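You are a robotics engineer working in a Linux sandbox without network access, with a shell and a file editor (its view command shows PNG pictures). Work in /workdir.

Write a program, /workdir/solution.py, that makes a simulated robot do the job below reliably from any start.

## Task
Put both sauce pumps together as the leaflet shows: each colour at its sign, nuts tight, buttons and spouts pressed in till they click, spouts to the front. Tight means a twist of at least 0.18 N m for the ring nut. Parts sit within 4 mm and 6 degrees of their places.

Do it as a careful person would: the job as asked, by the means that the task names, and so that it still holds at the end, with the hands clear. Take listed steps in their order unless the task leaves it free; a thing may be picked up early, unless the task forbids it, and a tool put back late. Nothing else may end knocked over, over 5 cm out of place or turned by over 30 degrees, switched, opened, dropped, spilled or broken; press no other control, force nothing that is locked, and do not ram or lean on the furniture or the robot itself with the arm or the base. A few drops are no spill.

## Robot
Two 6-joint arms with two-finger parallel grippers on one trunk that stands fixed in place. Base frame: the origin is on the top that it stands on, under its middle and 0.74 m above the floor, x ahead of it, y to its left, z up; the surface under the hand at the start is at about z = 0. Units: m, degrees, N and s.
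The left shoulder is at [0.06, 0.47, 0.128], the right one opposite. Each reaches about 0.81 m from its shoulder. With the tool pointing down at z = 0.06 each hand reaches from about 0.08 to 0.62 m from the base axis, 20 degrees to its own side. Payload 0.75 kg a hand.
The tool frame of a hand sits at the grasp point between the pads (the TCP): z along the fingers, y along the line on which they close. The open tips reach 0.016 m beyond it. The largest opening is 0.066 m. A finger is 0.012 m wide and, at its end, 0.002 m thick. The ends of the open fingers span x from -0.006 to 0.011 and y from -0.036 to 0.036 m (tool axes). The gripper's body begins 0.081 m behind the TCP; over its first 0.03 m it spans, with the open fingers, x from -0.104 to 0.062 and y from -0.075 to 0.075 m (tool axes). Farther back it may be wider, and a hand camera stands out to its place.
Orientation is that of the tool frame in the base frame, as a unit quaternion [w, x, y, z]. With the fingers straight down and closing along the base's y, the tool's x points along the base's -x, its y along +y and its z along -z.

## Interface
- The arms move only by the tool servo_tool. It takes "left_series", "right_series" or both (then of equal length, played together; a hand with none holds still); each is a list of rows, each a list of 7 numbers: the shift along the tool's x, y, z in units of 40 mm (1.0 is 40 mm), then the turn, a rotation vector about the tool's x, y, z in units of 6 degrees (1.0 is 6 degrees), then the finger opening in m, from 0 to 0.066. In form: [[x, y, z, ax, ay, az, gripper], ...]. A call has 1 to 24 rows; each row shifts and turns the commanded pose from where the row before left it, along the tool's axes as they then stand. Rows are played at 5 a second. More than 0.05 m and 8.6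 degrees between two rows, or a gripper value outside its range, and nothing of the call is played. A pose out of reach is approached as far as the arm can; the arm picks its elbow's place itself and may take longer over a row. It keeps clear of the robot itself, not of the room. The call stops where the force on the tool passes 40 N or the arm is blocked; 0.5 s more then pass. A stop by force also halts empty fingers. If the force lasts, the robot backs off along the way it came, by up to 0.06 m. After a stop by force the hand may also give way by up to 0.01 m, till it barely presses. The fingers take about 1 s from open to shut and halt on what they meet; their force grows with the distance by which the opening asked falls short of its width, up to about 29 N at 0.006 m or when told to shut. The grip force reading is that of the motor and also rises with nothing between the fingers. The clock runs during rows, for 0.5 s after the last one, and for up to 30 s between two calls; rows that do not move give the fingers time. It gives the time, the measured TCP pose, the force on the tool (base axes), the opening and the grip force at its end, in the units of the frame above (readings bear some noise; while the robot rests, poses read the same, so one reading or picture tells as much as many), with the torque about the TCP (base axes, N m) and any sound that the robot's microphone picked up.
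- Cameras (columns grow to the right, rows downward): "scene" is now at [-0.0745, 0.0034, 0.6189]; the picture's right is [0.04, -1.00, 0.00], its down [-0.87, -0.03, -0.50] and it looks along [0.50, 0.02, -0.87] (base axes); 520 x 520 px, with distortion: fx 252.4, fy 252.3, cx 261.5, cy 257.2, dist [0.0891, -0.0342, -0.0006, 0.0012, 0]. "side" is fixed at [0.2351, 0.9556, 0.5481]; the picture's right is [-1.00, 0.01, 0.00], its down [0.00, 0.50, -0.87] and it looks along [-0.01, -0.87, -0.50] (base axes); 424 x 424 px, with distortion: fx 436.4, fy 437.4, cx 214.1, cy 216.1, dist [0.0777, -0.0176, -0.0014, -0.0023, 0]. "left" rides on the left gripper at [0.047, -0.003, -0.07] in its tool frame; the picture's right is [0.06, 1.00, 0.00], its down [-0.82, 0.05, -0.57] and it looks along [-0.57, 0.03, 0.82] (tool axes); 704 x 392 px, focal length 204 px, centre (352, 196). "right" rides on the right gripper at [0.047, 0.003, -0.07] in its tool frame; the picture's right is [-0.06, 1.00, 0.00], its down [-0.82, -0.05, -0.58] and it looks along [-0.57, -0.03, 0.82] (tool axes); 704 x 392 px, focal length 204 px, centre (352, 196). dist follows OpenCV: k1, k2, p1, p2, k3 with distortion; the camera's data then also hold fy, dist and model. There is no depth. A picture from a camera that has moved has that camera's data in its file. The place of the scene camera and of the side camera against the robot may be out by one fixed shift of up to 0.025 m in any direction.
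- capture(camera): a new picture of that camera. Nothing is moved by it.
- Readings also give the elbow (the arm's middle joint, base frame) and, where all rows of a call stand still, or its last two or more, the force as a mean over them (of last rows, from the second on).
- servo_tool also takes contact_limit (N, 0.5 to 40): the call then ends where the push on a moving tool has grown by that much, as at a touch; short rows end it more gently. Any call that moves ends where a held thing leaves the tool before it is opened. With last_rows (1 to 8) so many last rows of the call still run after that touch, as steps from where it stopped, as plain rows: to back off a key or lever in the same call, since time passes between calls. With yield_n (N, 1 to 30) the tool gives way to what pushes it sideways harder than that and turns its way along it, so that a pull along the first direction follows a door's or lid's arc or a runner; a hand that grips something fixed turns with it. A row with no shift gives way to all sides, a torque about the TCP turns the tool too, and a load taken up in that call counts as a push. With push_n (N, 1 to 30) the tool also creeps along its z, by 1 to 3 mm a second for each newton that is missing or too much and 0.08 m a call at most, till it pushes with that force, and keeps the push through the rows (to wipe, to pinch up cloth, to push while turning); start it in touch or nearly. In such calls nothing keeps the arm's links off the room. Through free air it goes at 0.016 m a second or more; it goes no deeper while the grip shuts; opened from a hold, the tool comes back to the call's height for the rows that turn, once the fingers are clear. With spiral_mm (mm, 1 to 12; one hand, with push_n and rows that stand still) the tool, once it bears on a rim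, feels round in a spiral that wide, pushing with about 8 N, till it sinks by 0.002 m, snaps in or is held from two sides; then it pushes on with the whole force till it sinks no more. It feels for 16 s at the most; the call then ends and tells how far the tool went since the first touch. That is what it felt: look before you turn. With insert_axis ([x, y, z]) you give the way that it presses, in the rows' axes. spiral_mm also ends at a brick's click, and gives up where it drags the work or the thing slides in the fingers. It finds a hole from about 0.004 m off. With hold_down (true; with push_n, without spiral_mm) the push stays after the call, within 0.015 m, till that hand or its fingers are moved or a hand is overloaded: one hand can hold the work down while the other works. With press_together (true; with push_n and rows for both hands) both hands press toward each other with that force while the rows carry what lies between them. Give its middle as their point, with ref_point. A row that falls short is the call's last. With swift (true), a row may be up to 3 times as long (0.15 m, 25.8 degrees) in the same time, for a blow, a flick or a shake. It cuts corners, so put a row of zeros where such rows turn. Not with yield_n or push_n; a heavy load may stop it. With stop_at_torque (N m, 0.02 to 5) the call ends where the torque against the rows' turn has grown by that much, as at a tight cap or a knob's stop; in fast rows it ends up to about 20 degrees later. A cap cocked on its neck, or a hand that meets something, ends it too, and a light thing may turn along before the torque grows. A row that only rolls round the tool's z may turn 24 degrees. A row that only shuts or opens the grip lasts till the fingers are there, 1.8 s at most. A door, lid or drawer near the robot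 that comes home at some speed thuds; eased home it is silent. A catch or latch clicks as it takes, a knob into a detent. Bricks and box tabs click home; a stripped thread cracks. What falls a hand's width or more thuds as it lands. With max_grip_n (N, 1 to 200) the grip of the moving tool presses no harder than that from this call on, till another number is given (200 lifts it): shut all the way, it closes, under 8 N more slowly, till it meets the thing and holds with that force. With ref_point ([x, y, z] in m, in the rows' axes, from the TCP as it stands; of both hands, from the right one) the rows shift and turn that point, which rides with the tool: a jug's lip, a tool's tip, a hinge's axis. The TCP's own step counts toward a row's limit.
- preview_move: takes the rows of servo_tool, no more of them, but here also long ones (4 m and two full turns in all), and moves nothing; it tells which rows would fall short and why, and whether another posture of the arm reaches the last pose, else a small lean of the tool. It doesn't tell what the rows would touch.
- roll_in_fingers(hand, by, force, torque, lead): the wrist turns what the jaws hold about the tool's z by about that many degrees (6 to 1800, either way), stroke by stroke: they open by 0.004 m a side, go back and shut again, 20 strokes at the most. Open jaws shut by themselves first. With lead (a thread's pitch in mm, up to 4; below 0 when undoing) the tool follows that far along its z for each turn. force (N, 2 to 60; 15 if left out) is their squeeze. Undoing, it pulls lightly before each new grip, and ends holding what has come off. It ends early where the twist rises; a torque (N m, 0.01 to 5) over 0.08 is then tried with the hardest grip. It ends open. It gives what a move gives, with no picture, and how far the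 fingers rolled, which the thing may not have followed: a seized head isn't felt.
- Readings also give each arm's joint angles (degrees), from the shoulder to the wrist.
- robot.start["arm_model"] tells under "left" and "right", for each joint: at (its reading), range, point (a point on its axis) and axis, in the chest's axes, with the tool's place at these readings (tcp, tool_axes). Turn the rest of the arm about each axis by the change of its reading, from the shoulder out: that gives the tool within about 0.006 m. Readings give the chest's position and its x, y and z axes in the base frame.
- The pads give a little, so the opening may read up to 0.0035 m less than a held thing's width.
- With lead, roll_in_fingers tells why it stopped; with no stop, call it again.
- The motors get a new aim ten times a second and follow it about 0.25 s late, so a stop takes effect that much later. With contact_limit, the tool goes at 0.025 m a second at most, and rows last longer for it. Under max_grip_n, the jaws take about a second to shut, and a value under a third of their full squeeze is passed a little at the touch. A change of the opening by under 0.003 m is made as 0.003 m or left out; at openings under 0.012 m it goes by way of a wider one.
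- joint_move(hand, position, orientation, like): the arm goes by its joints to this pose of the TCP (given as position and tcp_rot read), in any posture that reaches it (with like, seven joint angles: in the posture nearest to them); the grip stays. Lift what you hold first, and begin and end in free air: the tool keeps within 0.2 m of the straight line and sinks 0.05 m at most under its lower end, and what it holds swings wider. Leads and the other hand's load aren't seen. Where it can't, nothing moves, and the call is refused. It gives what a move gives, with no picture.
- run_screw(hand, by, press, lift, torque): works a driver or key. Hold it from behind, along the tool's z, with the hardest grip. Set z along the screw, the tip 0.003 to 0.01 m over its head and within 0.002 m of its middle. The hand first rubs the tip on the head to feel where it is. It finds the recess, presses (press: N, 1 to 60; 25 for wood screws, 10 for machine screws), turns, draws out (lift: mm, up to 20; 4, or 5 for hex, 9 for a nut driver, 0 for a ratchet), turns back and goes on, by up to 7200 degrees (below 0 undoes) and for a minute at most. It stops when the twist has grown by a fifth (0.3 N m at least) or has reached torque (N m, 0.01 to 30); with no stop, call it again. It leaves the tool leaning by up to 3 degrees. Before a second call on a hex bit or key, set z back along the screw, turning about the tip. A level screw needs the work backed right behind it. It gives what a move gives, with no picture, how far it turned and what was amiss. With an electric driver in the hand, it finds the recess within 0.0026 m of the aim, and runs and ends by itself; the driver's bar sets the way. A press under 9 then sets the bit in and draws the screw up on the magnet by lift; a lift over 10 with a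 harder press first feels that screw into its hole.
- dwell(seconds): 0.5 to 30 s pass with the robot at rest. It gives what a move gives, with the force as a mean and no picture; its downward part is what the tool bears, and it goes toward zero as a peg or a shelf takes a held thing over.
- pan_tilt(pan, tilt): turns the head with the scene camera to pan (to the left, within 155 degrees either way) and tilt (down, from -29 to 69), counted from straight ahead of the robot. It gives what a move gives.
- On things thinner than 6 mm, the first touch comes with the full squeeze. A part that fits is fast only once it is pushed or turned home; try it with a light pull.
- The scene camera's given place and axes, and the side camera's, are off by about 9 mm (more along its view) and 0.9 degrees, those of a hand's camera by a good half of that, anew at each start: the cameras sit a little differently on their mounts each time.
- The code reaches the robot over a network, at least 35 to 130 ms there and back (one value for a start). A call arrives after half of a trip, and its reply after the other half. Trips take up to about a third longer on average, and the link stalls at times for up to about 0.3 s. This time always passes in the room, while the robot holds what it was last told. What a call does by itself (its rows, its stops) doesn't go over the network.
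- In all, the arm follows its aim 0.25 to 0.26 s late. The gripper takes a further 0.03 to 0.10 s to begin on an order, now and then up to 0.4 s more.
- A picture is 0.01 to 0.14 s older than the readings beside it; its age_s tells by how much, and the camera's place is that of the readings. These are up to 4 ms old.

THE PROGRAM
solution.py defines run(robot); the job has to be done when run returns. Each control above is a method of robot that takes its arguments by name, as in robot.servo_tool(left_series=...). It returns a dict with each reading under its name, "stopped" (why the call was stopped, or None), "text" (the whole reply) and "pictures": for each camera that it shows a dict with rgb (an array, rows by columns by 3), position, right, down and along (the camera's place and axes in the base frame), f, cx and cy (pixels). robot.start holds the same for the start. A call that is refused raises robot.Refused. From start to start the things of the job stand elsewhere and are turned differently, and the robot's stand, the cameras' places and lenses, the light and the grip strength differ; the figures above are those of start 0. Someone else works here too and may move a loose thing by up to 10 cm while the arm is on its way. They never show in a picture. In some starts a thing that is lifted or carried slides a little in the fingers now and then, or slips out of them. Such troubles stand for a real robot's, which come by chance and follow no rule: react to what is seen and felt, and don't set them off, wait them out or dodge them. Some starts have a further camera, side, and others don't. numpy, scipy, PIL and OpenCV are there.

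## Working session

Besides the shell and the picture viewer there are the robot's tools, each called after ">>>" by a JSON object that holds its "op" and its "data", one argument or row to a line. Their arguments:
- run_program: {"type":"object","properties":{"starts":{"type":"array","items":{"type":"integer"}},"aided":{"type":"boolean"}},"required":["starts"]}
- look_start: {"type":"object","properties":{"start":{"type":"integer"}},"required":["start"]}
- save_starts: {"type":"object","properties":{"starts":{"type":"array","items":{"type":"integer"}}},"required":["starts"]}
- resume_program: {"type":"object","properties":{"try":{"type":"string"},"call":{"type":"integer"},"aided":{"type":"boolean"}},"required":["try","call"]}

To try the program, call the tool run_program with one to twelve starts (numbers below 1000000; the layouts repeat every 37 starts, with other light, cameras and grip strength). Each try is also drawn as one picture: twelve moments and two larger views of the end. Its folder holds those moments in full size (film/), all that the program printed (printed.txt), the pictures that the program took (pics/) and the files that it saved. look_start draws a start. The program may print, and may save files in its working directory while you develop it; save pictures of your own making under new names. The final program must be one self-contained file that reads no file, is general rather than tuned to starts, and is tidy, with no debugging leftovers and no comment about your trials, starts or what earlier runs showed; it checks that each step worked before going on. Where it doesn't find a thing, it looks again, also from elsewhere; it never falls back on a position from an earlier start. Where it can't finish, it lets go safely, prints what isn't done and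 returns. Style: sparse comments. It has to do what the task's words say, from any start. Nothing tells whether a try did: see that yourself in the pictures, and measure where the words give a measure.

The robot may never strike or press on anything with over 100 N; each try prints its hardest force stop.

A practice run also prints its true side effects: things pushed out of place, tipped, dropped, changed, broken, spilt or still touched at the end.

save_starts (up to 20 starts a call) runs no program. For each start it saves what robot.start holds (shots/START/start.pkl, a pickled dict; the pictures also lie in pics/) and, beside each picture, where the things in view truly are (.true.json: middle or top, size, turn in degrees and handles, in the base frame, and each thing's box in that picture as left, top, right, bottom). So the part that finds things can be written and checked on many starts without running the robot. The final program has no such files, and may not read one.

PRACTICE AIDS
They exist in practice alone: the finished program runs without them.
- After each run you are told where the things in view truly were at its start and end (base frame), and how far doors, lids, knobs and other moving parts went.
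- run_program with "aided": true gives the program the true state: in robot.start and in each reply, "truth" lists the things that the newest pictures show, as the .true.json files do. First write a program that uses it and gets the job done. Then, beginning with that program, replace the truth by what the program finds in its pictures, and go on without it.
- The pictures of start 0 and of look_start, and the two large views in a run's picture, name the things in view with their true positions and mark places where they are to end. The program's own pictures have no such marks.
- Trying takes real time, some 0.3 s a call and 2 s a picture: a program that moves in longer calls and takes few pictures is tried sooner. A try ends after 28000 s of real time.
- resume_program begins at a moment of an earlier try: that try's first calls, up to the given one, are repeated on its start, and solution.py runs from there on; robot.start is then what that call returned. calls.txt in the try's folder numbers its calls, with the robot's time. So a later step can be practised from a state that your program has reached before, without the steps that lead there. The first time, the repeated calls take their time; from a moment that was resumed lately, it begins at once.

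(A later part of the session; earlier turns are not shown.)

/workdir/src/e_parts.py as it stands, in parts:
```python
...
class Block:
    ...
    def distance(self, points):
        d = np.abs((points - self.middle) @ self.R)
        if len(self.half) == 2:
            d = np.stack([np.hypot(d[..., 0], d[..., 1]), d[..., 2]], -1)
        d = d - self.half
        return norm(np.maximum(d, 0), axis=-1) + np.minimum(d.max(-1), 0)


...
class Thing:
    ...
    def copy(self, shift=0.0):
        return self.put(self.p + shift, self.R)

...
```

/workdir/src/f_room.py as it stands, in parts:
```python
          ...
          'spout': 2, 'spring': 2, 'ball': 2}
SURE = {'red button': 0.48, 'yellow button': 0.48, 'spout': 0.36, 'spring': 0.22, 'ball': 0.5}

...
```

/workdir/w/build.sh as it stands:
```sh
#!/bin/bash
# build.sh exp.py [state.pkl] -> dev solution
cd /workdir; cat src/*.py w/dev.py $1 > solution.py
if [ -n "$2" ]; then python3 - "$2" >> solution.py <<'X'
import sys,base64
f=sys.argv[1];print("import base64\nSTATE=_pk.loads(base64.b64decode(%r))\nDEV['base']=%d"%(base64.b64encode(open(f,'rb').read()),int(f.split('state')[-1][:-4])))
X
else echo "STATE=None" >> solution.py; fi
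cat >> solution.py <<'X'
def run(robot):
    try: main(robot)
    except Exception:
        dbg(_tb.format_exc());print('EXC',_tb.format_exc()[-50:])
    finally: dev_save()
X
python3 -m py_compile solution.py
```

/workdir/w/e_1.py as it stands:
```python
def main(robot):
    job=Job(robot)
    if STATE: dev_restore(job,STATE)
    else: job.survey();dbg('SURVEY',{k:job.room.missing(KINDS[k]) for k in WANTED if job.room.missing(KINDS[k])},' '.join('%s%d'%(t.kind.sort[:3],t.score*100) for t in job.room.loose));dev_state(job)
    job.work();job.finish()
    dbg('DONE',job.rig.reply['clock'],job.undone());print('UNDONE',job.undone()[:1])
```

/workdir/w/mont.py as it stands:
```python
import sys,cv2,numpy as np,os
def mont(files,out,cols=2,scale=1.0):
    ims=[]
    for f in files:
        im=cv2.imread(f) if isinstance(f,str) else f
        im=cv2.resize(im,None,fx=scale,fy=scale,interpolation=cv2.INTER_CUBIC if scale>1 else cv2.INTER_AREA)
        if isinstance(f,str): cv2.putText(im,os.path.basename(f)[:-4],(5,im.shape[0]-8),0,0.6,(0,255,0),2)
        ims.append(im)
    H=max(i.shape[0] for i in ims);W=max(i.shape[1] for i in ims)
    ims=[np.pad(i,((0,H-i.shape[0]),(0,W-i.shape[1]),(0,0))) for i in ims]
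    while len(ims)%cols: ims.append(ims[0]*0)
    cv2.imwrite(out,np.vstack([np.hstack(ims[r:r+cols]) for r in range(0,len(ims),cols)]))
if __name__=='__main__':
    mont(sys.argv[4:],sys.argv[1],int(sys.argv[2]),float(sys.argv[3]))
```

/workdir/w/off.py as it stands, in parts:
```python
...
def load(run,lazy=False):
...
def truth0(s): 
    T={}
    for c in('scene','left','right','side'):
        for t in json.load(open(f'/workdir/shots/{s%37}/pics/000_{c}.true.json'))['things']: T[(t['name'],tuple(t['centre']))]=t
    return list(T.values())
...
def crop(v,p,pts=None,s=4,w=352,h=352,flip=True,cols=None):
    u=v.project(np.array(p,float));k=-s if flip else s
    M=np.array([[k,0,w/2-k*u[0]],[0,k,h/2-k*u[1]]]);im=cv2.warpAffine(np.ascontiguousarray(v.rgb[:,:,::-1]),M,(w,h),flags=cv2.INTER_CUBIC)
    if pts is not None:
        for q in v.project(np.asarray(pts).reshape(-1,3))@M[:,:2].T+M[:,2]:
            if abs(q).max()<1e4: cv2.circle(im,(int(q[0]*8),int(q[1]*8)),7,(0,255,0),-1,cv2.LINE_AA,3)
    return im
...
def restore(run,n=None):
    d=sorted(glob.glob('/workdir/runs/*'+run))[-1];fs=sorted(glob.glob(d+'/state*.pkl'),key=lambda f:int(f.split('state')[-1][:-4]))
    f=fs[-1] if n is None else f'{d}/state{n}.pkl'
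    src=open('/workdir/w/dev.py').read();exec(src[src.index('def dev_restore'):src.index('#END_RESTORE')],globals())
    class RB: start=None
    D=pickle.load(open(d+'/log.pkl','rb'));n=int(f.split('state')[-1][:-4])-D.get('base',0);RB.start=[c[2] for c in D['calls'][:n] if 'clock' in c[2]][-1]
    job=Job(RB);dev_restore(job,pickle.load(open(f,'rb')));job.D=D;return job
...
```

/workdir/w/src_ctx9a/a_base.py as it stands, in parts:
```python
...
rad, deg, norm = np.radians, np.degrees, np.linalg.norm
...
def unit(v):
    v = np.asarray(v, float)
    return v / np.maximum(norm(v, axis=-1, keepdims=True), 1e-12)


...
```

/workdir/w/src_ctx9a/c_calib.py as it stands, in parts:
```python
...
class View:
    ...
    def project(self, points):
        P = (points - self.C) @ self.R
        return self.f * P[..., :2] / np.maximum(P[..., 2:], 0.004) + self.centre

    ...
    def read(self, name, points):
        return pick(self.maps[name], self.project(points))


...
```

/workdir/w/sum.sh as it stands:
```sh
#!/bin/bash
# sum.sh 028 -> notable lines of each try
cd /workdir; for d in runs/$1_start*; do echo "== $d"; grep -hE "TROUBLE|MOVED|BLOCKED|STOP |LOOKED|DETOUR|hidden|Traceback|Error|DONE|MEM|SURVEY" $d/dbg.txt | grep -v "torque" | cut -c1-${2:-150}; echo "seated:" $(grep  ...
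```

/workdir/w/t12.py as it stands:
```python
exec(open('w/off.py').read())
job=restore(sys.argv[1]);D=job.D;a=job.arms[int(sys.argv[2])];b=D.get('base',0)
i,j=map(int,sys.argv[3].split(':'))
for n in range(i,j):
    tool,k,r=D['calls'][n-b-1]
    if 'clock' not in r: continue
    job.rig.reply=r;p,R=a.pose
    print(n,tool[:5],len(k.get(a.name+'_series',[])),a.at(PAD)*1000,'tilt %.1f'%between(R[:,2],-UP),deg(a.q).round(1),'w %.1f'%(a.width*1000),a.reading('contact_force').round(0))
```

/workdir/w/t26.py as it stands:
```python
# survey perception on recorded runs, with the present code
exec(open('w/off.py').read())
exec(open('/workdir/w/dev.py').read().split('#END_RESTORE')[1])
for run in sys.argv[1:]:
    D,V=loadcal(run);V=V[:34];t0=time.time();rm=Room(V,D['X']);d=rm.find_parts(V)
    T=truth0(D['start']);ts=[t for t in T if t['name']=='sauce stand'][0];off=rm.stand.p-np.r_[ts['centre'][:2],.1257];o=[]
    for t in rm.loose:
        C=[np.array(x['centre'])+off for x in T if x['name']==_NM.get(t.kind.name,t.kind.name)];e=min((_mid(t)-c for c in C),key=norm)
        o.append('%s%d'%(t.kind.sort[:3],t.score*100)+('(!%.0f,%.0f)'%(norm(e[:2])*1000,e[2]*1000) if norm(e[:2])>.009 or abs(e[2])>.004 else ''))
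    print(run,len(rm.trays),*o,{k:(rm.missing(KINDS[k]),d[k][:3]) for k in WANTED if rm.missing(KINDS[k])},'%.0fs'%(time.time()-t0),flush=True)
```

```bash
cd /workdir && export OMP_NUM_THREADS=1; python3 w/t26.py 030_start16 030_start31 030_start8 030_start5 030_start9 029_start2 028_start3 > /tmp/a.txt & python3 w/t26.py 030_start14 030_start15 029_start25 028_start4 028_start6 028_start7 028_start10 > /tmp/b.txt; wait; cat /tmp/a.txt /tmp/b.txt
```

```text
030_start16 2 but68 but78 plu62 plu62 nut53 nut52 bar66 bar54 spo51 spo43 spr47 spr39 bal77(!496,0) bal68 {} 13s
030_start31 2 but66 but75 plu63 plu62 nut61 nut55 bar71 bar57 spo52 spo39 spr50 spr34 bal79 bal50 {} 15s
030_start8 2 but73 but73 plu43 plu60 nut65 nut50 bar71 bar67 spo48 spo43 spr44 spr39 bal78 bal66 {} 14s
030_start5 2 but68 but75 plu54 plu58 nut64 nut57 bar67 bar62 spo55 spo47 spr54 spr36 bal84 bal80 {} 13s
030_start9 2 but70 but74 plu56 plu60 nut58 nut45 bar66 bar58 spo48 spo42 spr43 spr40 bal76 bal66 {} 14s
029_start2 2 but69 but76 plu60 plu54 nut55 nut51 bar72 bar65 spo54 spo44 spr53 spr25 bal83 bal53 {} 17s
028_start3 2 but70 but75 plu60 plu59 nut60 nut57 bar67 bar54 spo53 spo45 spr46 spr38 bal83 bal67 {} 13s
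030_start14 2 but74 but73 plu58 plu61 nut60 nut52 bar66 bar59 spo53 spo45 spr45 spr34 bal72 {'ball': (1, [array([0.46, 0.28, 0.01]), array([0.01, 0.66, 0.01]), array([0.34, 0.16, 0.01])])} 19s
030_start15 2 but67 but75 plu64 plu57 nut60 nut49 bar68 bar60 spo52 spo47 spr51 spr41 bal79 bal71 {} 16s
029_start25 2 but69 but76 plu63 plu60 nut62 nut59 bar73 bar67 spo47 spo44 spr54 spr43 bal80 bal56 {} 13s
028_start4 2 but67 but71 plu63 plu62 nut58 nut57 bar68 bar62 spo57 spo50 spr48 spr41 bal64 bal50 {} 16s
028_start6 2 but71 but72 plu62 plu62 nut53 nut49 bar63 bar61 spo53 spo44 spr49 spr38 bal76 bal73 {} 13s
028_start7 2 but69 but79 plu58 plu48 nut62 nut60 bar73 bar50 spo49 spo37 spr40 bal70 bal68 {'spring': (1, [array([ 0.21, -0.28,  0.03]), array([ 0.48, -0.55,  0.01]), array([ 0.3 , -0.44,  0.02])])} 18s
028_start10 2 but74 but69 plu62 plu61 nut64 nut55 bar64 bar61 spo53 spo49 spr52 spr50 bal82 bal80 {} 14s
```

```bash
cd /workdir && sed -i "s/'spout': 0.36, 'spring'/'spout': 0.33, 'spring'/" src/f_room.py && bash w/build.sh w/e_1.py
```

```text
(no output)
```

>>> {"op": "run_program", "data": {
  "starts": [45,17,19,24,26,33,35],
  "aided": true
}}

```text
start 45: the program ran to its end; ended at 1217 s after 663 calls; force stops 0; side effects: none; picture: runs/032_start45/film.png
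truly, at the start (base frame, m): sauce stand middle [0.348, -0.134, 0.071], turned -74.0 degrees; pump barrel middle [0.369, 0.274, 0.054], turned 50.0 degrees; valve ball middle [0.249, -0.023, 0.008], turned 171.0 degrees; pump spring middle [0.349, 0.128, 0.033], turned -69.0 degrees; red plunger middle [0.342, -0.544, 0.032], turned 69.0 degrees; pump barrel middle [0.349, -0.343, 0.054], turned 176.0 degrees; valve ball middle [0.205, -0.28, 0.008], turned -140.0 degrees; pump spring middle [0.354, -0.424, 0.033], turned 119.0 degrees; yellow plunger middle [0.345, 0.218, 0.04], turned -147.0 degrees; ring nut middle [0.29, 0.256, 0.022], turned -93.0 degrees; red pump button middle [0.286, 0.179, 0.022], turned -93.0 degrees; spout middle [0.375, 0.088, 0.044], turned -93.0 degrees; ring nut middle [0.285, -0.335, 0.022], turned -90.0 degrees; yellow pump button middle [0.282, -0.4, 0.022], turned -177.0 degrees; spout middle [0.379, -0.498, 0.044], turned -90.0 degrees; grey parts tray middle [0.341, 0.178, 0.015], turned -93.0 degrees
truly, at the end (base frame, m): sauce stand middle [0.348, -0.134, 0.071], turned -74.0 degrees; pump barrel middle [0.346, -0.071, 0.107], turned 35.0 degrees; valve ball middle [0.38, -0.187, 0.073], turned -93.0 degrees; pump spring middle [0.345, -0.071, 0.096], turned -45.0 degrees; red plunger middle [0.346, -0.072, 0.153], turned -145.0 degrees; yellow plunger middle [0.38, -0.188, 0.153], turned 141.0 degrees; ring nut middle [0.346, -0.072, 0.143], turned -81.0 degrees; red pump button middle [0.346, -0.072, 0.188], turned -32.0 degrees; spout middle [0.258, -0.097, 0.162], turned -74.0 degrees; ring nut middle [0.379, -0.187, 0.143], turned 19.0 degrees; yellow pump button middle [0.38, -0.188, 0.188], turned -170.0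 degrees; spout middle [0.291, -0.213, 0.162], turned -74.0 degrees; purple parts tray middle [0.34, -0.41, 0.015], turned -90.0 degrees; grey parts tray middle [0.34, 0.178, 0.015], turned -93.0 degrees; sauce pump leaflet middle [0.585, 0.267, 0.133], turned -90.0 degrees
UNDONE []

start 17: the program ran to its end; ended at 1049 s after 556 calls; force stops 0; side effects: none; picture: runs/032_start17/film.png
truly, at the start (base frame, m): sauce stand middle [0.238, 0.028, 0.071], turned -10.0 degrees; pump barrel middle [0.432, 0.31, 0.054], turned -55.0 degrees; valve ball middle [0.21, 0.363, 0.008], turned 164.0 degrees; pump spring middle [0.373, 0.222, 0.033], turned -107.0 degrees; red plunger middle [0.375, -0.312, 0.04], turned 15.0 degrees; pump barrel middle [0.503, -0.321, 0.046], turned -161.0 degrees; valve ball middle [0.311, -0.444, 0.008], turned -86.0 degrees; pump spring middle [0.413, -0.177, 0.033], turned 3.0 degrees; yellow plunger middle [0.353, 0.327, 0.04], turned -162.0 degrees; ring nut middle [0.286, 0.337, 0.022], turned -88.0 degrees; red pump button middle [0.289, 0.26, 0.022], turned -88.0 degrees; spout middle [0.386, 0.178, 0.044], turned -88.0 degrees; ring nut middle [0.294, -0.242, 0.022], turned 122.0 degrees; yellow pump button middle [0.299, -0.312, 0.022], turned -73.0 degrees; spout middle [0.414, -0.368, 0.044], turned -74.0 degrees; grey parts tray middle [0.343, 0.264, 0.015], turned -88.0 degrees
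truly, at the end (base frame, m): sauce stand middle [0.238, 0.028, 0.071], turned -10.0 degrees; pump barrel middle [0.181, 0.054, 0.107], turned -113.0 degrees; valve ball middle [0.3, 0.032, 0.073], turned -47.0 degrees; pump spring middle [0.3, 0.032, 0.096], turned -81.0 degrees; red plunger middle [0.182, 0.054, 0.153], turned 75.0 degrees; pump barrel middle [0.3, 0.032, 0.107], turned -110.0 degrees; yellow plunger middle [0.3, 0.032, 0.153], turned 161.0 degrees; ring nut middle [0.3, 0.032, 0.143], turned -104.0 degrees; red pump button middle [0.182, 0.054, 0.188], turned -125.0 degrees; spout middle [0.166, -0.037, 0.162], turned -10.0 degrees; ring nut middle [0.182, 0.054, 0.143], turned 97.0 degrees; yellow pump button middle [0.3, 0.032, 0.188], turned 10.0 degrees; spout middle [0.283, -0.059, 0.162], turned -10.0 degrees; purple parts tray middle [0.351, -0.295, 0.015], turned -74.0 degrees; grey parts tray middle [0.345, 0.26, 0.015], turned -87.0 degrees; sauce pump leaflet middle [0.601, 0.327, 0.133], turned -87.0 degrees
UNDONE []

start 19: the program ran to its end; ended at 1153 s after 613 calls; force stops 0; side effects: none; picture: runs/032_start19/film.png
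truly, at the start (base frame, m): sauce stand middle [0.228, 0.105, 0.071], turned 22.0 degrees; pump barrel middle [0.358, 0.498, 0.046], turned -144.0 degrees; valve ball middle [0.233, 0.321, 0.016], turned 71.0 degrees; pump spring middle [0.443, 0.377, 0.033], turned 163.0 degrees; red plunger middle [0.534, -0.343, 0.01], turned -109.0 degrees; pump barrel middle [0.352, -0.128, 0.054], turned 166.0 degrees; valve ball middle [0.237, -0.345, 0.008], turned 115.0 degrees; pump spring middle [0.346, -0.216, 0.033], turned 97.0 degrees; yellow plunger middle [0.297, 0.27, 0.04], turned -56.0 degrees; ring nut middle [0.285, 0.435, 0.022], turned -90.0 degrees; red pump button middle [0.285, 0.358, 0.022], turned -90.0 degrees; spout middle [0.379, 0.272, 0.044], turned -90.0 degrees; ring nut middle [0.283, -0.125, 0.022], turned -91.0 degrees; yellow pump button middle [0.281, -0.202, 0.022], turned -91.0 degrees; spout middle [0.374, -0.289, 0.044], turned -91.0 degrees; grey parts tray middle [0.34, 0.36, 0.015], turned -90.0 degrees
truly, at the end (base frame, m): sauce stand middle [0.229, 0.105, 0.071], turned 22.0 degrees; pump barrel middle [0.279, 0.141, 0.107], turned 172.0 degrees; valve ball middle [0.279, 0.141, 0.073], turned -160.0 degrees; pump spring middle [0.279, 0.142, 0.096], turned 128.0 degrees; red plunger middle [0.167, 0.097, 0.153], turned 43.0 degrees; pump barrel middle [0.167, 0.096, 0.107], turned -166.0 degrees; yellow plunger middle [0.279, 0.141, 0.153], turned -47.0 degrees; ring nut middle [0.279, 0.141, 0.143], turned -93.0 degrees; red pump button middle [0.167, 0.097, 0.188], turned -133.0 degrees; spout middle [0.313, 0.056, 0.162], turned 22.0 degrees; ring nut middle [0.167, 0.097, 0.143], turned -96.0 degrees; yellow pump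 button middle [0.279, 0.141, 0.188], turned 21.0 degrees; spout middle [0.202, 0.011, 0.162], turned 22.0 degrees; grey parts tray middle [0.34, 0.36, 0.015], turned -90.0 degrees; purple parts tray middle [0.336, -0.201, 0.015], turned -91.0 degrees; sauce pump leaflet middle [0.6, 0.479, 0.133], turned -91.0 degrees
UNDONE []

start 24: the program ran to its end; ended at 1566 s after 850 calls; force stops 0; side effects: none; picture: runs/032_start24/film.png
truly, at the start (base frame, m): sauce stand middle [0.297, -0.027, 0.071], turned 92.0 degrees; pump barrel middle [0.371, 0.369, 0.054], turned 136.0 degrees; valve ball middle [0.363, 0.285, 0.016], turned 1.0 degrees; pump spring middle [0.207, 0.387, 0.025], turned 121.0 degrees; red plunger middle [0.375, -0.271, 0.04], turned -10.0 degrees; pump barrel middle [0.363, -0.342, 0.054], turned -85.0 degrees; pump spring middle [0.298, -0.369, 0.033], turned 131.0 degrees; yellow plunger middle [0.445, 0.302, 0.04], turned 12.0 degrees; ring nut middle [0.271, 0.388, 0.022], turned 0.0 degrees; red pump button middle [0.287, 0.302, 0.022], turned -90.0 degrees; spout middle [0.381, 0.216, 0.044], turned -90.0 degrees; ring nut middle [0.286, -0.242, 0.022], turned -127.0 degrees; yellow pump button middle [0.293, -0.314, 0.022], turned -97.0 degrees; spout middle [0.375, -0.411, 0.044], turned -97.0 degrees; grey parts tray middle [0.342, 0.304, 0.015], turned -90.0 degrees; purple parts tray middle [0.347, -0.319, 0.015], turned -97.0 degrees
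truly, at the end (base frame, m): sauce stand middle [0.297, -0.027, 0.071], turned 92.0 degrees; pump barrel middle [0.28, 0.033, 0.107], turned 62.0 degrees; valve ball middle [0.28, 0.033, 0.073], turned 16.0 degrees; pump spring middle [0.28, 0.033, 0.096], turned 2.0 degrees; red plunger middle [0.283, -0.088, 0.153], turned 12.0 degrees; pump barrel middle [0.283, -0.088, 0.107], turned -61.0 degrees; pump spring middle [0.283, -0.088, 0.096], turned 91.0 degrees; yellow plunger middle [0.28, 0.032, 0.153], turned -13.0 degrees; ring nut middle [0.28, 0.032, 0.143], turned -70.0 degrees; red pump button middle [0.283, -0.088, 0.188], turned -31.0 degrees; spout middle [0.381, 0.216, 0.044], turned -90.0 degrees; ring nut middle [0.284, -0.088, 0.143], turned -59.0 degrees; yellow pump button middle [0.28, 0.032, 0.188], turned -59.0 degrees; spout middle [0.368, -0.415, 0.038], turned -92.0 degrees; purple parts tray middle [0.347, -0.319, 0.015], turned -97.0 degrees; grey parts tray middle [0.342, 0.304, 0.015], turned -90.0 degrees
Trying again: the nut is not where it was
Trying again: the spout has left the fingers
Trying again: the fingers have missed the spout
Trying again: the fingers have missed the spout
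Trying again: the fingers have missed the spout
UNDONE [('spout', 'red')]

start 26: the program ran to its end; ended at 1137 s after 589 calls; force stops 0; side effects: none; picture: runs/032_start26/film.png
truly, at the start (base frame, m): sauce stand middle [0.265, -0.036, 0.071], turned 32.0 degrees; pump barrel middle [0.379, 0.352, 0.054], turned 0.0 degrees; valve ball middle [0.208, 0.333, 0.008], turned 91.0 degrees; pump spring middle [0.372, 0.242, 0.033], turned -140.0 degrees; red plunger middle [0.207, -0.431, 0.032], turned 169.0 degrees; pump barrel middle [0.426, -0.327, 0.054], turned -84.0 degrees; valve ball middle [0.232, -0.368, 0.019], turned 131.0 degrees; pump spring middle [0.207, -0.386, 0.025], turned 172.0 degrees; yellow plunger middle [0.156, 0.243, 0.01], turned 111.0 degrees; ring nut middle [0.291, 0.345, 0.022], turned -92.0 degrees; red pump button middle [0.289, 0.268, 0.022], turned -92.0 degrees; spout middle [0.381, 0.18, 0.044], turned -92.0 degrees; ring nut middle [0.293, -0.256, 0.022], turned -90.0 degrees; yellow pump button middle [0.293, -0.333, 0.022], turned -90.0 degrees; spout middle [0.387, -0.419, 0.044], turned -90.0 degrees; grey parts tray middle [0.344, 0.269, 0.015], turned -92.0 degrees
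truly, at the end (base frame, m): sauce stand middle [0.265, -0.036, 0.071], turned 32.0 degrees; pump barrel middle [0.308, 0.01, 0.107], turned -46.0 degrees; valve ball middle [0.308, 0.01, 0.073], turned 31.0 degrees; pump spring middle [0.308, 0.01, 0.096], turned -139.0 degrees; red plunger middle [0.206, -0.055, 0.153], turned 145.0 degrees; pump barrel middle [0.206, -0.055, 0.107], turned -8.0 degrees; yellow plunger middle [0.307, 0.009, 0.153], turned -163.0 degrees; ring nut middle [0.308, 0.009, 0.143], turned -67.0 degrees; red pump button middle [0.206, -0.055, 0.188], turned -122.0 degrees; spout middle [0.357, -0.069, 0.162], turned 32.0 degrees; ring nut middle [0.206, -0.055, 0.143], turned -93.0 degrees; yellow pump button middle [0.307, 0.009, 0.188], turned -53.0 degrees; spout middle [0.255, -0.133, 0.162], turned 32.0 degrees; purple parts tray middle [0.348, -0.331, 0.015], turned -90.0 degrees; grey parts tray middle [0.344, 0.268, 0.015], turned -92.0 degrees; sauce pump leaflet middle [0.607, 0.357, 0.133], turned -88.0 degrees
UNDONE []

start 33: the program ran to its end; ended at 1101 s after 576 calls; force stops 0; side effects: none; picture: runs/032_start33/film.png
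truly, at the start (base frame, m): sauce stand middle [0.246, -0.031, 0.071], turned -15.0 degrees; pump barrel middle [0.302, 0.267, 0.054], turned -33.0 degrees; valve ball middle [0.414, 0.234, 0.008], turned 40.0 degrees; pump spring middle [0.233, 0.183, 0.033], turned 37.0 degrees; red plunger middle [0.351, -0.387, 0.04], turned -86.0 degrees; pump barrel middle [0.29, -0.292, 0.054], turned 179.0 degrees; valve ball middle [0.391, -0.244, 0.019], turned 7.0 degrees; pump spring middle [0.278, -0.376, 0.033], turned 23.0 degrees; yellow plunger middle [0.374, 0.293, 0.04], turned -74.0 degrees; ring nut middle [0.238, 0.33, 0.022], turned -94.0 degrees; red pump button middle [0.232, 0.253, 0.022], turned -94.0 degrees; spout middle [0.32, 0.16, 0.044], turned -94.0 degrees; ring nut middle [0.219, -0.289, 0.022], turned -86.0 degrees; yellow pump button middle [0.207, -0.383, 0.022], turned -37.0 degrees; spout middle [0.325, -0.445, 0.044], turned -86.0 degrees; grey parts tray middle [0.287, 0.251, 0.015], turned -94.0 degrees
truly, at the end (base frame, m): sauce stand middle [0.246, -0.031, 0.071], turned -15.0 degrees; pump barrel middle [0.191, -0.001, 0.107], turned -115.0 degrees; valve ball middle [0.191, -0.001, 0.073], turned 151.0 degrees; pump spring middle [0.191, -0.002, 0.096], turned 4.0 degrees; red plunger middle [0.191, -0.001, 0.153], turned -74.0 degrees; pump barrel middle [0.307, -0.033, 0.107], turned 150.0 degrees; yellow plunger middle [0.307, -0.033, 0.153], turned -102.0 degrees; ring nut middle [0.192, -0.001, 0.143], turned -120.0 degrees; red pump button middle [0.191, -0.001, 0.188], turned -110.0 degrees; spout middle [0.168, -0.09, 0.162], turned -13.0 degrees; ring nut middle [0.307, -0.033, 0.143], turned -133.0 degrees;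 yellow pump button middle [0.307, -0.033, 0.188], turned -111.0 degrees; spout middle [0.283, -0.121, 0.162], turned -16.0 degrees; purple parts tray middle [0.279, -0.36, 0.015], turned -86.0 degrees; grey parts tray middle [0.287, 0.251, 0.015], turned -94.0 degrees; sauce pump leaflet middle [0.559, 0.305, 0.133], turned -90.0 degrees
UNDONE []

start 35: the program ran to its end; ended at 2181 s after 1070 calls; force stops 0; side effects: none; picture: runs/032_start35/film.png
truly, at the start (base frame, m): sauce stand middle [0.23, 0.001, 0.071], turned -27.0 degrees; pump barrel middle [0.364, 0.341, 0.054], turned 48.0 degrees; valve ball middle [0.49, 0.301, 0.008], turned -92.0 degrees; pump spring middle [0.295, 0.185, 0.033], turned -115.0 degrees; red plunger middle [0.342, -0.444, 0.032], turned 102.0 degrees; pump barrel middle [0.372, -0.224, 0.054], turned 133.0 degrees; valve ball middle [0.22, -0.402, 0.019], turned -133.0 degrees; pump spring middle [0.352, -0.319, 0.033], turned 62.0 degrees; yellow plunger middle [0.436, 0.237, 0.04], turned 145.0 degrees; ring nut middle [0.292, 0.35, 0.022], turned -91.0 degrees; red pump button middle [0.29, 0.273, 0.022], turned -91.0 degrees; spout middle [0.383, 0.186, 0.044], turned -91.0 degrees; ring nut middle [0.266, -0.228, 0.022], turned -85.0 degrees; yellow pump button middle [0.273, -0.304, 0.022], turned -85.0 degrees; spout middle [0.374, -0.381, 0.044], turned -85.0 degrees; purple parts tray middle [0.327, -0.297, 0.015], turned -85.0 degrees
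truly, at the end (base frame, m): sauce stand middle [0.23, 0.001, 0.071], turned -27.0 degrees; pump barrel middle [0.183, 0.041, 0.107], turned -2.0 degrees; valve ball middle [0.49, 0.301, 0.008], turned -92.0 degrees; pump spring middle [0.295, 0.185, 0.033], turned -115.0 degrees; red plunger middle [0.342, -0.444, 0.032], turned 102.0 degrees; pump barrel middle [0.291, -0.013, 0.107], turned 172.0 degrees; pump spring middle [0.352, -0.319, 0.033], turned 62.0 degrees; yellow plunger middle [0.436, 0.237, 0.04], turned 145.0 degrees; ring nut middle [0.292, 0.35, 0.022], turned -91.0 degrees; red pump button middle [0.29, 0.273, 0.022], turned -91.0 degrees; spout middle [0.383, 0.186, 0.044], turned -91.0 degrees; ring nut middle [0.266, -0.228, 0.022], turned -85.0 degrees; yellow pump button middle [0.273, -0.304, 0.022], turned -85.0 degrees; spout middle [0.374, -0.381, 0.044], turned -85.0 degrees; purple parts tray middle [0.327, -0.297, 0.015], turned -85.0 degrees; grey parts tray middle [0.345, 0.274, 0.015], turned -91.0 degrees
Trying again: a ball is not in sight
Trying again: a ball is not in sight
Trying again: a ball is not in sight
Trying again: a ball is not in sight
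UNDONE [('ball', 'red')]
```

```bash
cd /workdir; bash w/sum.sh 032 130 | grep -vE "MEM|DONE"; awk -F'[][]' '$2>=596' runs/032_start24/dbg.txt | grep -vE "EXTRA|hone|stand moved" | cut -c1-140 | head -40
```

```text
== runs/032_start17
[74] SURVEY {} but77 but70 plu55 plu62 nut64 nut54 bar64 bar57 spo51 spo48 spr43 spr40 bal68 bal61
seated: bar2.17 bar2.63 bal1.58 bal1.36 spr3.64 spr3.24 plu1.10 plu1.91 nut2.42 nut2.14 but2.15 but1.82 spo1.68 spo2.01
stand min: 0.44,109 0.50,125 0.50,69 0.50,73 seeks 0
== runs/032_start19
[74] SURVEY {} but71 but78 plu53 plu61 nut57 nut47 bar65 bar45 spo54 spo47 spr52 spr42 bal82 bal57
[206] DETOUR? inf 7.7
[227] DETOUR? 11.1 2.7
[518]   stand hidden 12
[596]   in hand MOVED [ 3.84  0.02 -1.36] [ 0.17  5.72 -0.37] score 0.48 width 9.6 ERR 0,-0,0 t6/7
seated: bar2.35 bar2.53 bal1.91 bal1.58 spr3.39 spr8.39 plu2.07 plu1.86 nut2.28 nut2.42 but2.00 but2.05 spo1.93 spo2.08
stand min: 0.46,98 0.48,126 0.53,103 0.53,140 seeks 0
== runs/032_start24
[74] SURVEY {} but74 but73 plu61 plu61 nut57 nut47 bar65 bar57 spo51 spo49 spr46 spr43 bal75 bal65
[257] TROUBLE the nut is not where it was
[330] LOOKED 32 {}
[350]   in hand MOVED [-0.69 -0.26  4.59] [-0.03 -2.75 -0.02] score 0.39 width 49.9 ERR -1,1,-2 t0/2
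[587]   STOP servo_tool stopped in row 8 (right hand): the held thing left the tool; the commanded pose is now the measured one
[587] TROUBLE the spout has left the fingers
[663] LOOKED 32 {}
[672] TROUBLE the fingers have missed the spout
[745] LOOKED 31 {}
[752] TROUBLE the fingers have missed the spout
[831] LOOKED 33 {}
[840] TROUBLE the fingers have missed the spout
seated: bar2.46 bar2.25 bal1.66 bal1.66 spr6.21 spr3.69 plu1.82 plu1.24 nut2.16 nut2.49 but2.50 but2.12
stand min: 0.45,99 0.47,102 0.47,83 0.50,127 seeks 0
== runs/032_start26
[74] SURVEY {} but73 but76 plu47 plu57 nut58 nut50 bar71 bar58 spo54 spo43 spr48 spr46 bal76 bal64
[215] DETOUR? 11.1 2.7
seated: bar2.45 bar2.33 bal1.85 bal1.91 spr3.78 spr4.69 plu2.47 plu1.71 nut2.39 nut2.16 but2.10 but2.36 spo1.92 spo2.14
stand min: 0.36,56 0.47,112 0.50,98 0.51,103 seeks 0
== runs/032_start33
[74] SURVEY {} but59 but76 plu58 plu45 nut62 nut47 bar64 bar52 spo55 spo45 spr50 spr39 bal80 bal76
[495]   BLOCKED
seated: bar2.34 bar2.51 bal1.70 bal1.84 spr4.22 spr4.66 plu1.87 plu1.23 nut2.36 nut2.47 but2.08 but2.11 spo1.31 spo2.16
stand min: 0.46,104 0.47,93 0.51,114 0.53,103 seeks 0
== runs/032_start35
[250] SURVEY {'ball': 1} but76 but72 plu53 plu62 nut64 nut50 bar62 bar57 spo51 spo49 spr45 spr44 bal73
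[316] TROUBLE a ball is not in sight
[573] LOOKED 32 {'ball': 1}
[573] TROUBLE a ball is not in sight
[821] LOOKED 34 {'ball': 1}
[821] TROUBLE a ball is not in sight
[1067] LOOKED 30 {'ball': 1}
[1067] TROUBLE a ball is not in sight
seated: bar2.18 bar2.66 bal1.63
stand min: 0.41,114 0.57,182 0.57,191 0.61,183 seeks 84
== runs/032_start45
[74] SURVEY {} but69 but74 plu43 plu53 nut71 nut46 bar70 bar59 spo49 spo45 spr53 spr32 bal76 bal74
[211] DETOUR? inf 0.2
[295]   BLOCKED
[480]   BLOCKED
[487]   BLOCKED
[496]   BLOCKED
[505]   BLOCKED
[512]   BLOCKED
[551] DETOUR? inf 3.9
[628]   in hand MOVED [-1.09 -0.11  7.04] [ 0.13 -3.28 -0.72] score 0.33 width 9.5 ERR 5,1,-2 t4/6
[639]   BLOCKED
[641]   in hand MOVED [-0.47 -0.19  0.07] [-0.18 -0.52 -0.09] score 0.26 width 9.5 ERR 3,0,-4 t3/5
[647]   in hand MOVED [0.47 0.38 4.79] [ 0.19 -0.3   0.73] score 0.32 width 9.5 ERR 4,-0,-9 t4/5
seated: bar2.43 bar2.54 bal1.81 bal1.98 spr0.65 spr0.65 spr5.82 spr4.63 plu1.92 plu1.91 nut2.12 nut2.49 but2.46 but2.26 spo1.50 spo2.01
stand min: 0.22,109 0.41,95 0.43,167 0.51,119 seeks 0
[663] LOOKED 32 {}
[663] STEP spout red 1.2 [inf, 0.9, 1.2, 3.5]
[663] take right spout tilt 3 [ 0.4  -0.42  0.01] 
[666]   relocate [0.53 0.59 0.02] score 0.27
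[671]   miss [-0.47 -0.31  0.95] width 16.5 ERR 3,-1,7 t2/26
[672] TROUBLE the fingers have missed the spout
[745] LOOKED 31 {}
[745] STEP spout red 2.9 [inf, 1.4, 2.9, 5.9]
[745] take right spout tilt 8 [ 0.4  -0.42  0.  ] 
[748]   relocate [1.3  0.8  0.03] score 0.35
[751]   miss [ 0.8  -0.19 -0.27] width 16.5 ERR 3,-1,5 t1/26
[752] TROUBLE the fingers have missed the spout
[831] LOOKED 33 {}
[831] STEP spout red 2.0 [inf, 1.3, 2.0, 5.2]
[831] take right spout tilt 8 [ 0.4  -0.42  0.01] 
[834]   relocate [ 1.02  0.35 -0.01] score 0.33
[839]   miss [0.23 0.43 0.12] width 16.5 ERR 2,-2,7 t1/26
[840] TROUBLE the fingers have missed the spout
[850] DONE 1565.8 [('spout', 'red'), ('spout', 'yellow')]
[850] MEM 395 CPU 103
```

```bash
cd /workdir && awk -F'[][]' '$2>=570 && $2<600' runs/032_start24/dbg.txt | cut -c1-160; python3 w/t12.py 032_start24 1 580:590; python3 - <<'X'
exec(open('w/off.py').read())
D,V=load('032_start24',lazy=True);ims=[];p=np.array([.385,-.42,.03])
for v in V:
    if v.side<0 and (580<v.call<590 or v.call in(666,748)):
        v.rgb=cv2.imread(v.file)[:,:,::-1].copy();ims.append(crop(v,p,None,s=1.5,w=300,h=300))
W=sorted([v for v in V if 590<v.call<835 and v.side<0 and .17<norm(v.C-p)<.3 and abs(v.project(p)[0]-352)<250 and 20<v.project(p)[1]<150],key=lambda v:unit(v.C-p)[2])
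for v in W[:5]: v.rgb=cv2.imread(v.file)[:,:,::-1].copy();ims.append(crop(v,p,None,s=3,w=300,h=300))
mont(ims,'w/a.png',5,1)
X
```

```text
[572]   hone [-0.44  0.14  0.42] lean 0.3
[573]   in hand [ 0.16 -0.03 -0.02] [ 0.04  0.24 -0.01] score 0.30 width 36.3 ERR 1,0,1 t0/0
[575]   in hand [ 0.25 -0.02 -0.03] [ 0.02  0.36 -0.01] score 0.31 width 36.3 ERR 1,0,1 t2/2
[575]   sunk [ 0.95  0.16 -9.06] [ 6.1 14.9  7.4]
[576]   EXTRA {'heard': 'snap'}
[576]   press 6 [273.86  32.77 173.29] [ -7.3 -21.8  -2.1] [ 0.09  0.51 -0.7  -0.17  0.54  0.02]
[580]   stand moved [-0.34  0.06 -0.27] -0.0 score 0.47 n 102
[580]   seated yellow button 2.12
[580]    T yellow pump button [280.  32. 188.] tilt 0 dyaw -151 stand [297. -27.  71.] 92.0
[580] STATE 580
[580] STEP spout red 0.9 [0.9, 3.2, inf, 0.8]
[580] take right spout tilt 1 [ 0.4  -0.42  0.01] 
[582]   relocate [ 1.47 -0.21 -0.04] score 0.43
[585]   miss [-0.04  0.05 -1.2 ] width 9.5 ERR -0,-0,3 t0/2
[587]   STOP servo_tool stopped in row 8 (right hand): the held thing left the tool; the commanded pose is now the measured one
[587]   EXTRA {'stopped in row 8 (right hand)': 'the held thing left the tool; the commanded pose is now the measured one'}
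[587] TROUBLE the spout has left the fingers
581 servo 19 [ 403.19 -415.48  111.03] tilt 3.7 [   9.3   -1.8  113.1    0.1   65.  -162.5] w 28.2 [3. 1. 0.]
583 servo 7 [ 403.08 -416.5    85.5 ] tilt 0.9 [   9.2    3.   112.4    0.    65.5 -161.9] w 28.2 [4. 1. 1.]
584 servo 10 [ 403.03 -416.77   47.57] tilt 0.9 [   9.1    6.5  116.     0.1   58.4 -162. ] w 28.2 [-1. -1. -4.]
585 servo 2 [ 403.03 -416.7    47.73] tilt 0.9 [   9.     6.5  116.     0.3   58.4 -162.3] w 9.5 [ 2.  1. -0.]
587 servo 12 [ 403.63 -416.11   83.72] tilt 0.9 [   9.     3.2  112.5    0.5   65.1 -162.5] w 0.0 [1. 0. 0.]
588 servo 9 [ 404.14 -416.    140.15] tilt 0.7 [   9.    -1.3  106.5    0.4   74.3 -162.7] w 0.0 [-4. -1. -3.]
589 joint 0 [ 404.23 -416.09  140.24] tilt 0.7 [   9.    -1.3  106.5    0.4   74.3 -162.7] w 0.0 [-5. -1. -4.]
```

View /workdir/w/a.png

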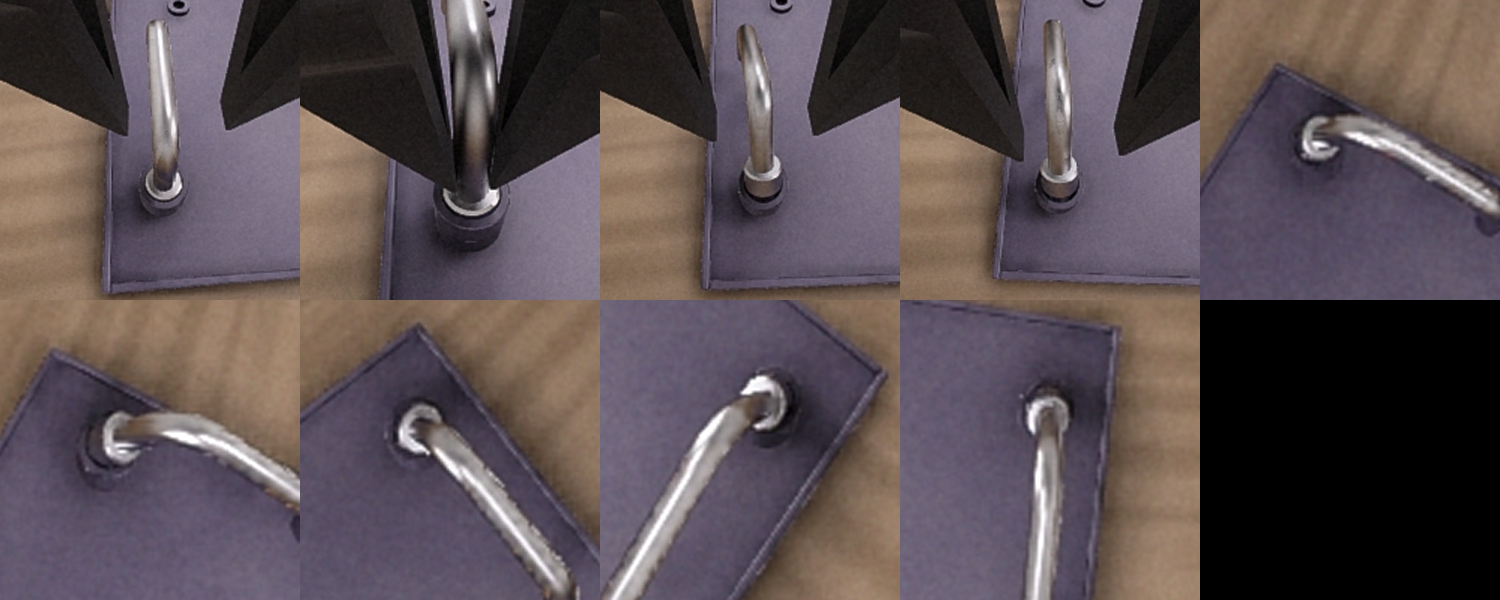

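```bash
cd /workdir; awk -F'[][]' '$2>=468 && $2<=524' runs/032_start45/dbg.txt | grep -E "rod|hone|sunk|stand|take|press" | cut -c1-120;  python3 w/t12.py 032_start45 0 471:490 | cut -c1-110; cat > /tmp/t.py <<'X'
exec(open('w/off.py').read())
job=restore('032_start35',250);room=job.room;p=np.array([.49,.301,.008])+np.r_[room.stand.p[:2]-[.23,.001],room.floor]
print(p,[(i,round(float(b.distance(p)),4)) for i,b in enumerate(room.fixed) if b.distance(p)<.03],room.fixed[4].middle,room.fixed[4].half,room.fixed[4].R)
print([t for t in truth0(35) if 'leaf' in t['name']])
X
python3 /tmp/t.py
```

```text
[471]   stand moved [ 0.62  1.38 -0.11] 0.1 score 0.51 n 157
[471]   rod [-1.14  1.13] score 0.37
[476]   hone [-0.08  0.37 -1.46] lean 0.2
[480]   sunk [ 0.31 -0.56 -1.01] [ 2.3 -3.8  4.9]
[483]   hone [-0.36  0.13 -1.05] lean 0.4
[487]   sunk [ 0.57  0.23 -1.01] [-7.5 14.3 -3.7]
[492]   hone [-0.59 -0.1   1.99] lean 1.4
[496]   sunk [ 1.72  0.88 -0.8 ] [-12.1  24.7  -9.5]
[501]   hone [ 0.33 -0.22 -1.6 ] lean 2.0
[505]   sunk [-1.86  0.87 -0.59] [ 2.1 -4.9  6.8]
[509]   hone [-0.5  -0.18 -2.26] lean 1.9
[512]   sunk [-1.1   0.14  0.49] [-11.5  24.2  -9.7]
[518]   hone [ 0.07  0.05 -3.04] lean 1.9
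[521]   sunk [ 0.75 -1.46 -9.11] [  6.3 -12.2   4.7]
[522]   press 6 [347.29 -71.87 174.71] [ 2.4 -5.8 10.3] [-0.03 -0.02  0.28  0.01 -0.35 -0.03]
[523]   press 10 [347.05 -71.77 174.36] [  7.3 -13.2  16.1] [-0.01 -0.    0.3  -0.   -0.3  -0.05]
[524]   press 14 [346.18 -71.33 172.92] [-8.5 18.1  0.1] [ 0.01  0.18  0.14  0.07  0.07 -0.01]
472 joint 0 [344.2  -67.97 225.63] tilt 30.7 [62.8 32.2 46.9 -1.7 70.3  3.5] w 36.3 [ 3. -6.  2.]
473 servo 8 [345.03 -68.58 206.07] tilt 28.6 [62.7 33.7 47.3 -1.6 70.4  3.5] w 36.3 [ -9.  16. -10.]
474 servo 4 [346.08 -70.31 207.67] tilt 29.3 [62.7 33.7 47.3 -1.6 69.8  3.5] w 36.3 [  8. -16.   7.]
475 servo 4 [344.58 -68.56 205.4 ] tilt 28.5 [62.7 33.8 47.3 -1.5 70.5  3.4] w 36.3 [-8. 13. -8.]
476 servo 4 [345.37 -69.49 206.12] tilt 28.8 [62.7 33.7 47.3 -1.5 70.1  3.4] w 36.3 [  5. -12.   4.]
478 servo 10 [344.94 -69.09 198.88] tilt 27.8 [62.7 34.4 47.2 -1.4 70.7  3.5] w 36.3 [-6. 14. -6.]
479 servo 9 [345.88 -70.11 198.7 ] tilt 27.7 [62.6 34.9 46.5 -1.4 71.   3.4] w 36.3 [ 2. -4.  5.]
481 servo 7 [345.78 -69.67 205.6 ] tilt 28.5 [62.6 34.3 46.4 -1.4 70.9  3.3] w 36.3 [-7. 12. -8.]
483 joint 0 [345.7  -69.52 205.74] tilt 28.4 [62.6 34.3 46.3 -1.4 71.   3.3] w 36.3 [-3.  6. -6.]
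485 servo 10 [346.07 -69.47 198.69] tilt 27.4 [62.6 35.  46.1 -1.4 71.5  3.3] w 36.3 [-4.  8. -2.]
486 servo 9 [346.16 -69.38 198.7 ] tilt 27.3 [62.6 35.2 45.8 -1.4 71.7  3.3] w 36.3 [-8. 14. -4.]
488 servo 7 [346.   -69.39 203.89] tilt 27.9 [62.6 34.7 45.8 -1.3 71.6  3.3] w 36.3 [-6. 11. -7.]
[0.49 0.3  0.01] [(0, 0.01), (4, 0.0092)] [0.64 0.35 0.05] [0.1  0.23 0.22] [[ 0.87 -0.01  0.5 ]
 [ 0.01  1.    0.  ]
 [-0.5   0.    0.87]]
[]
```

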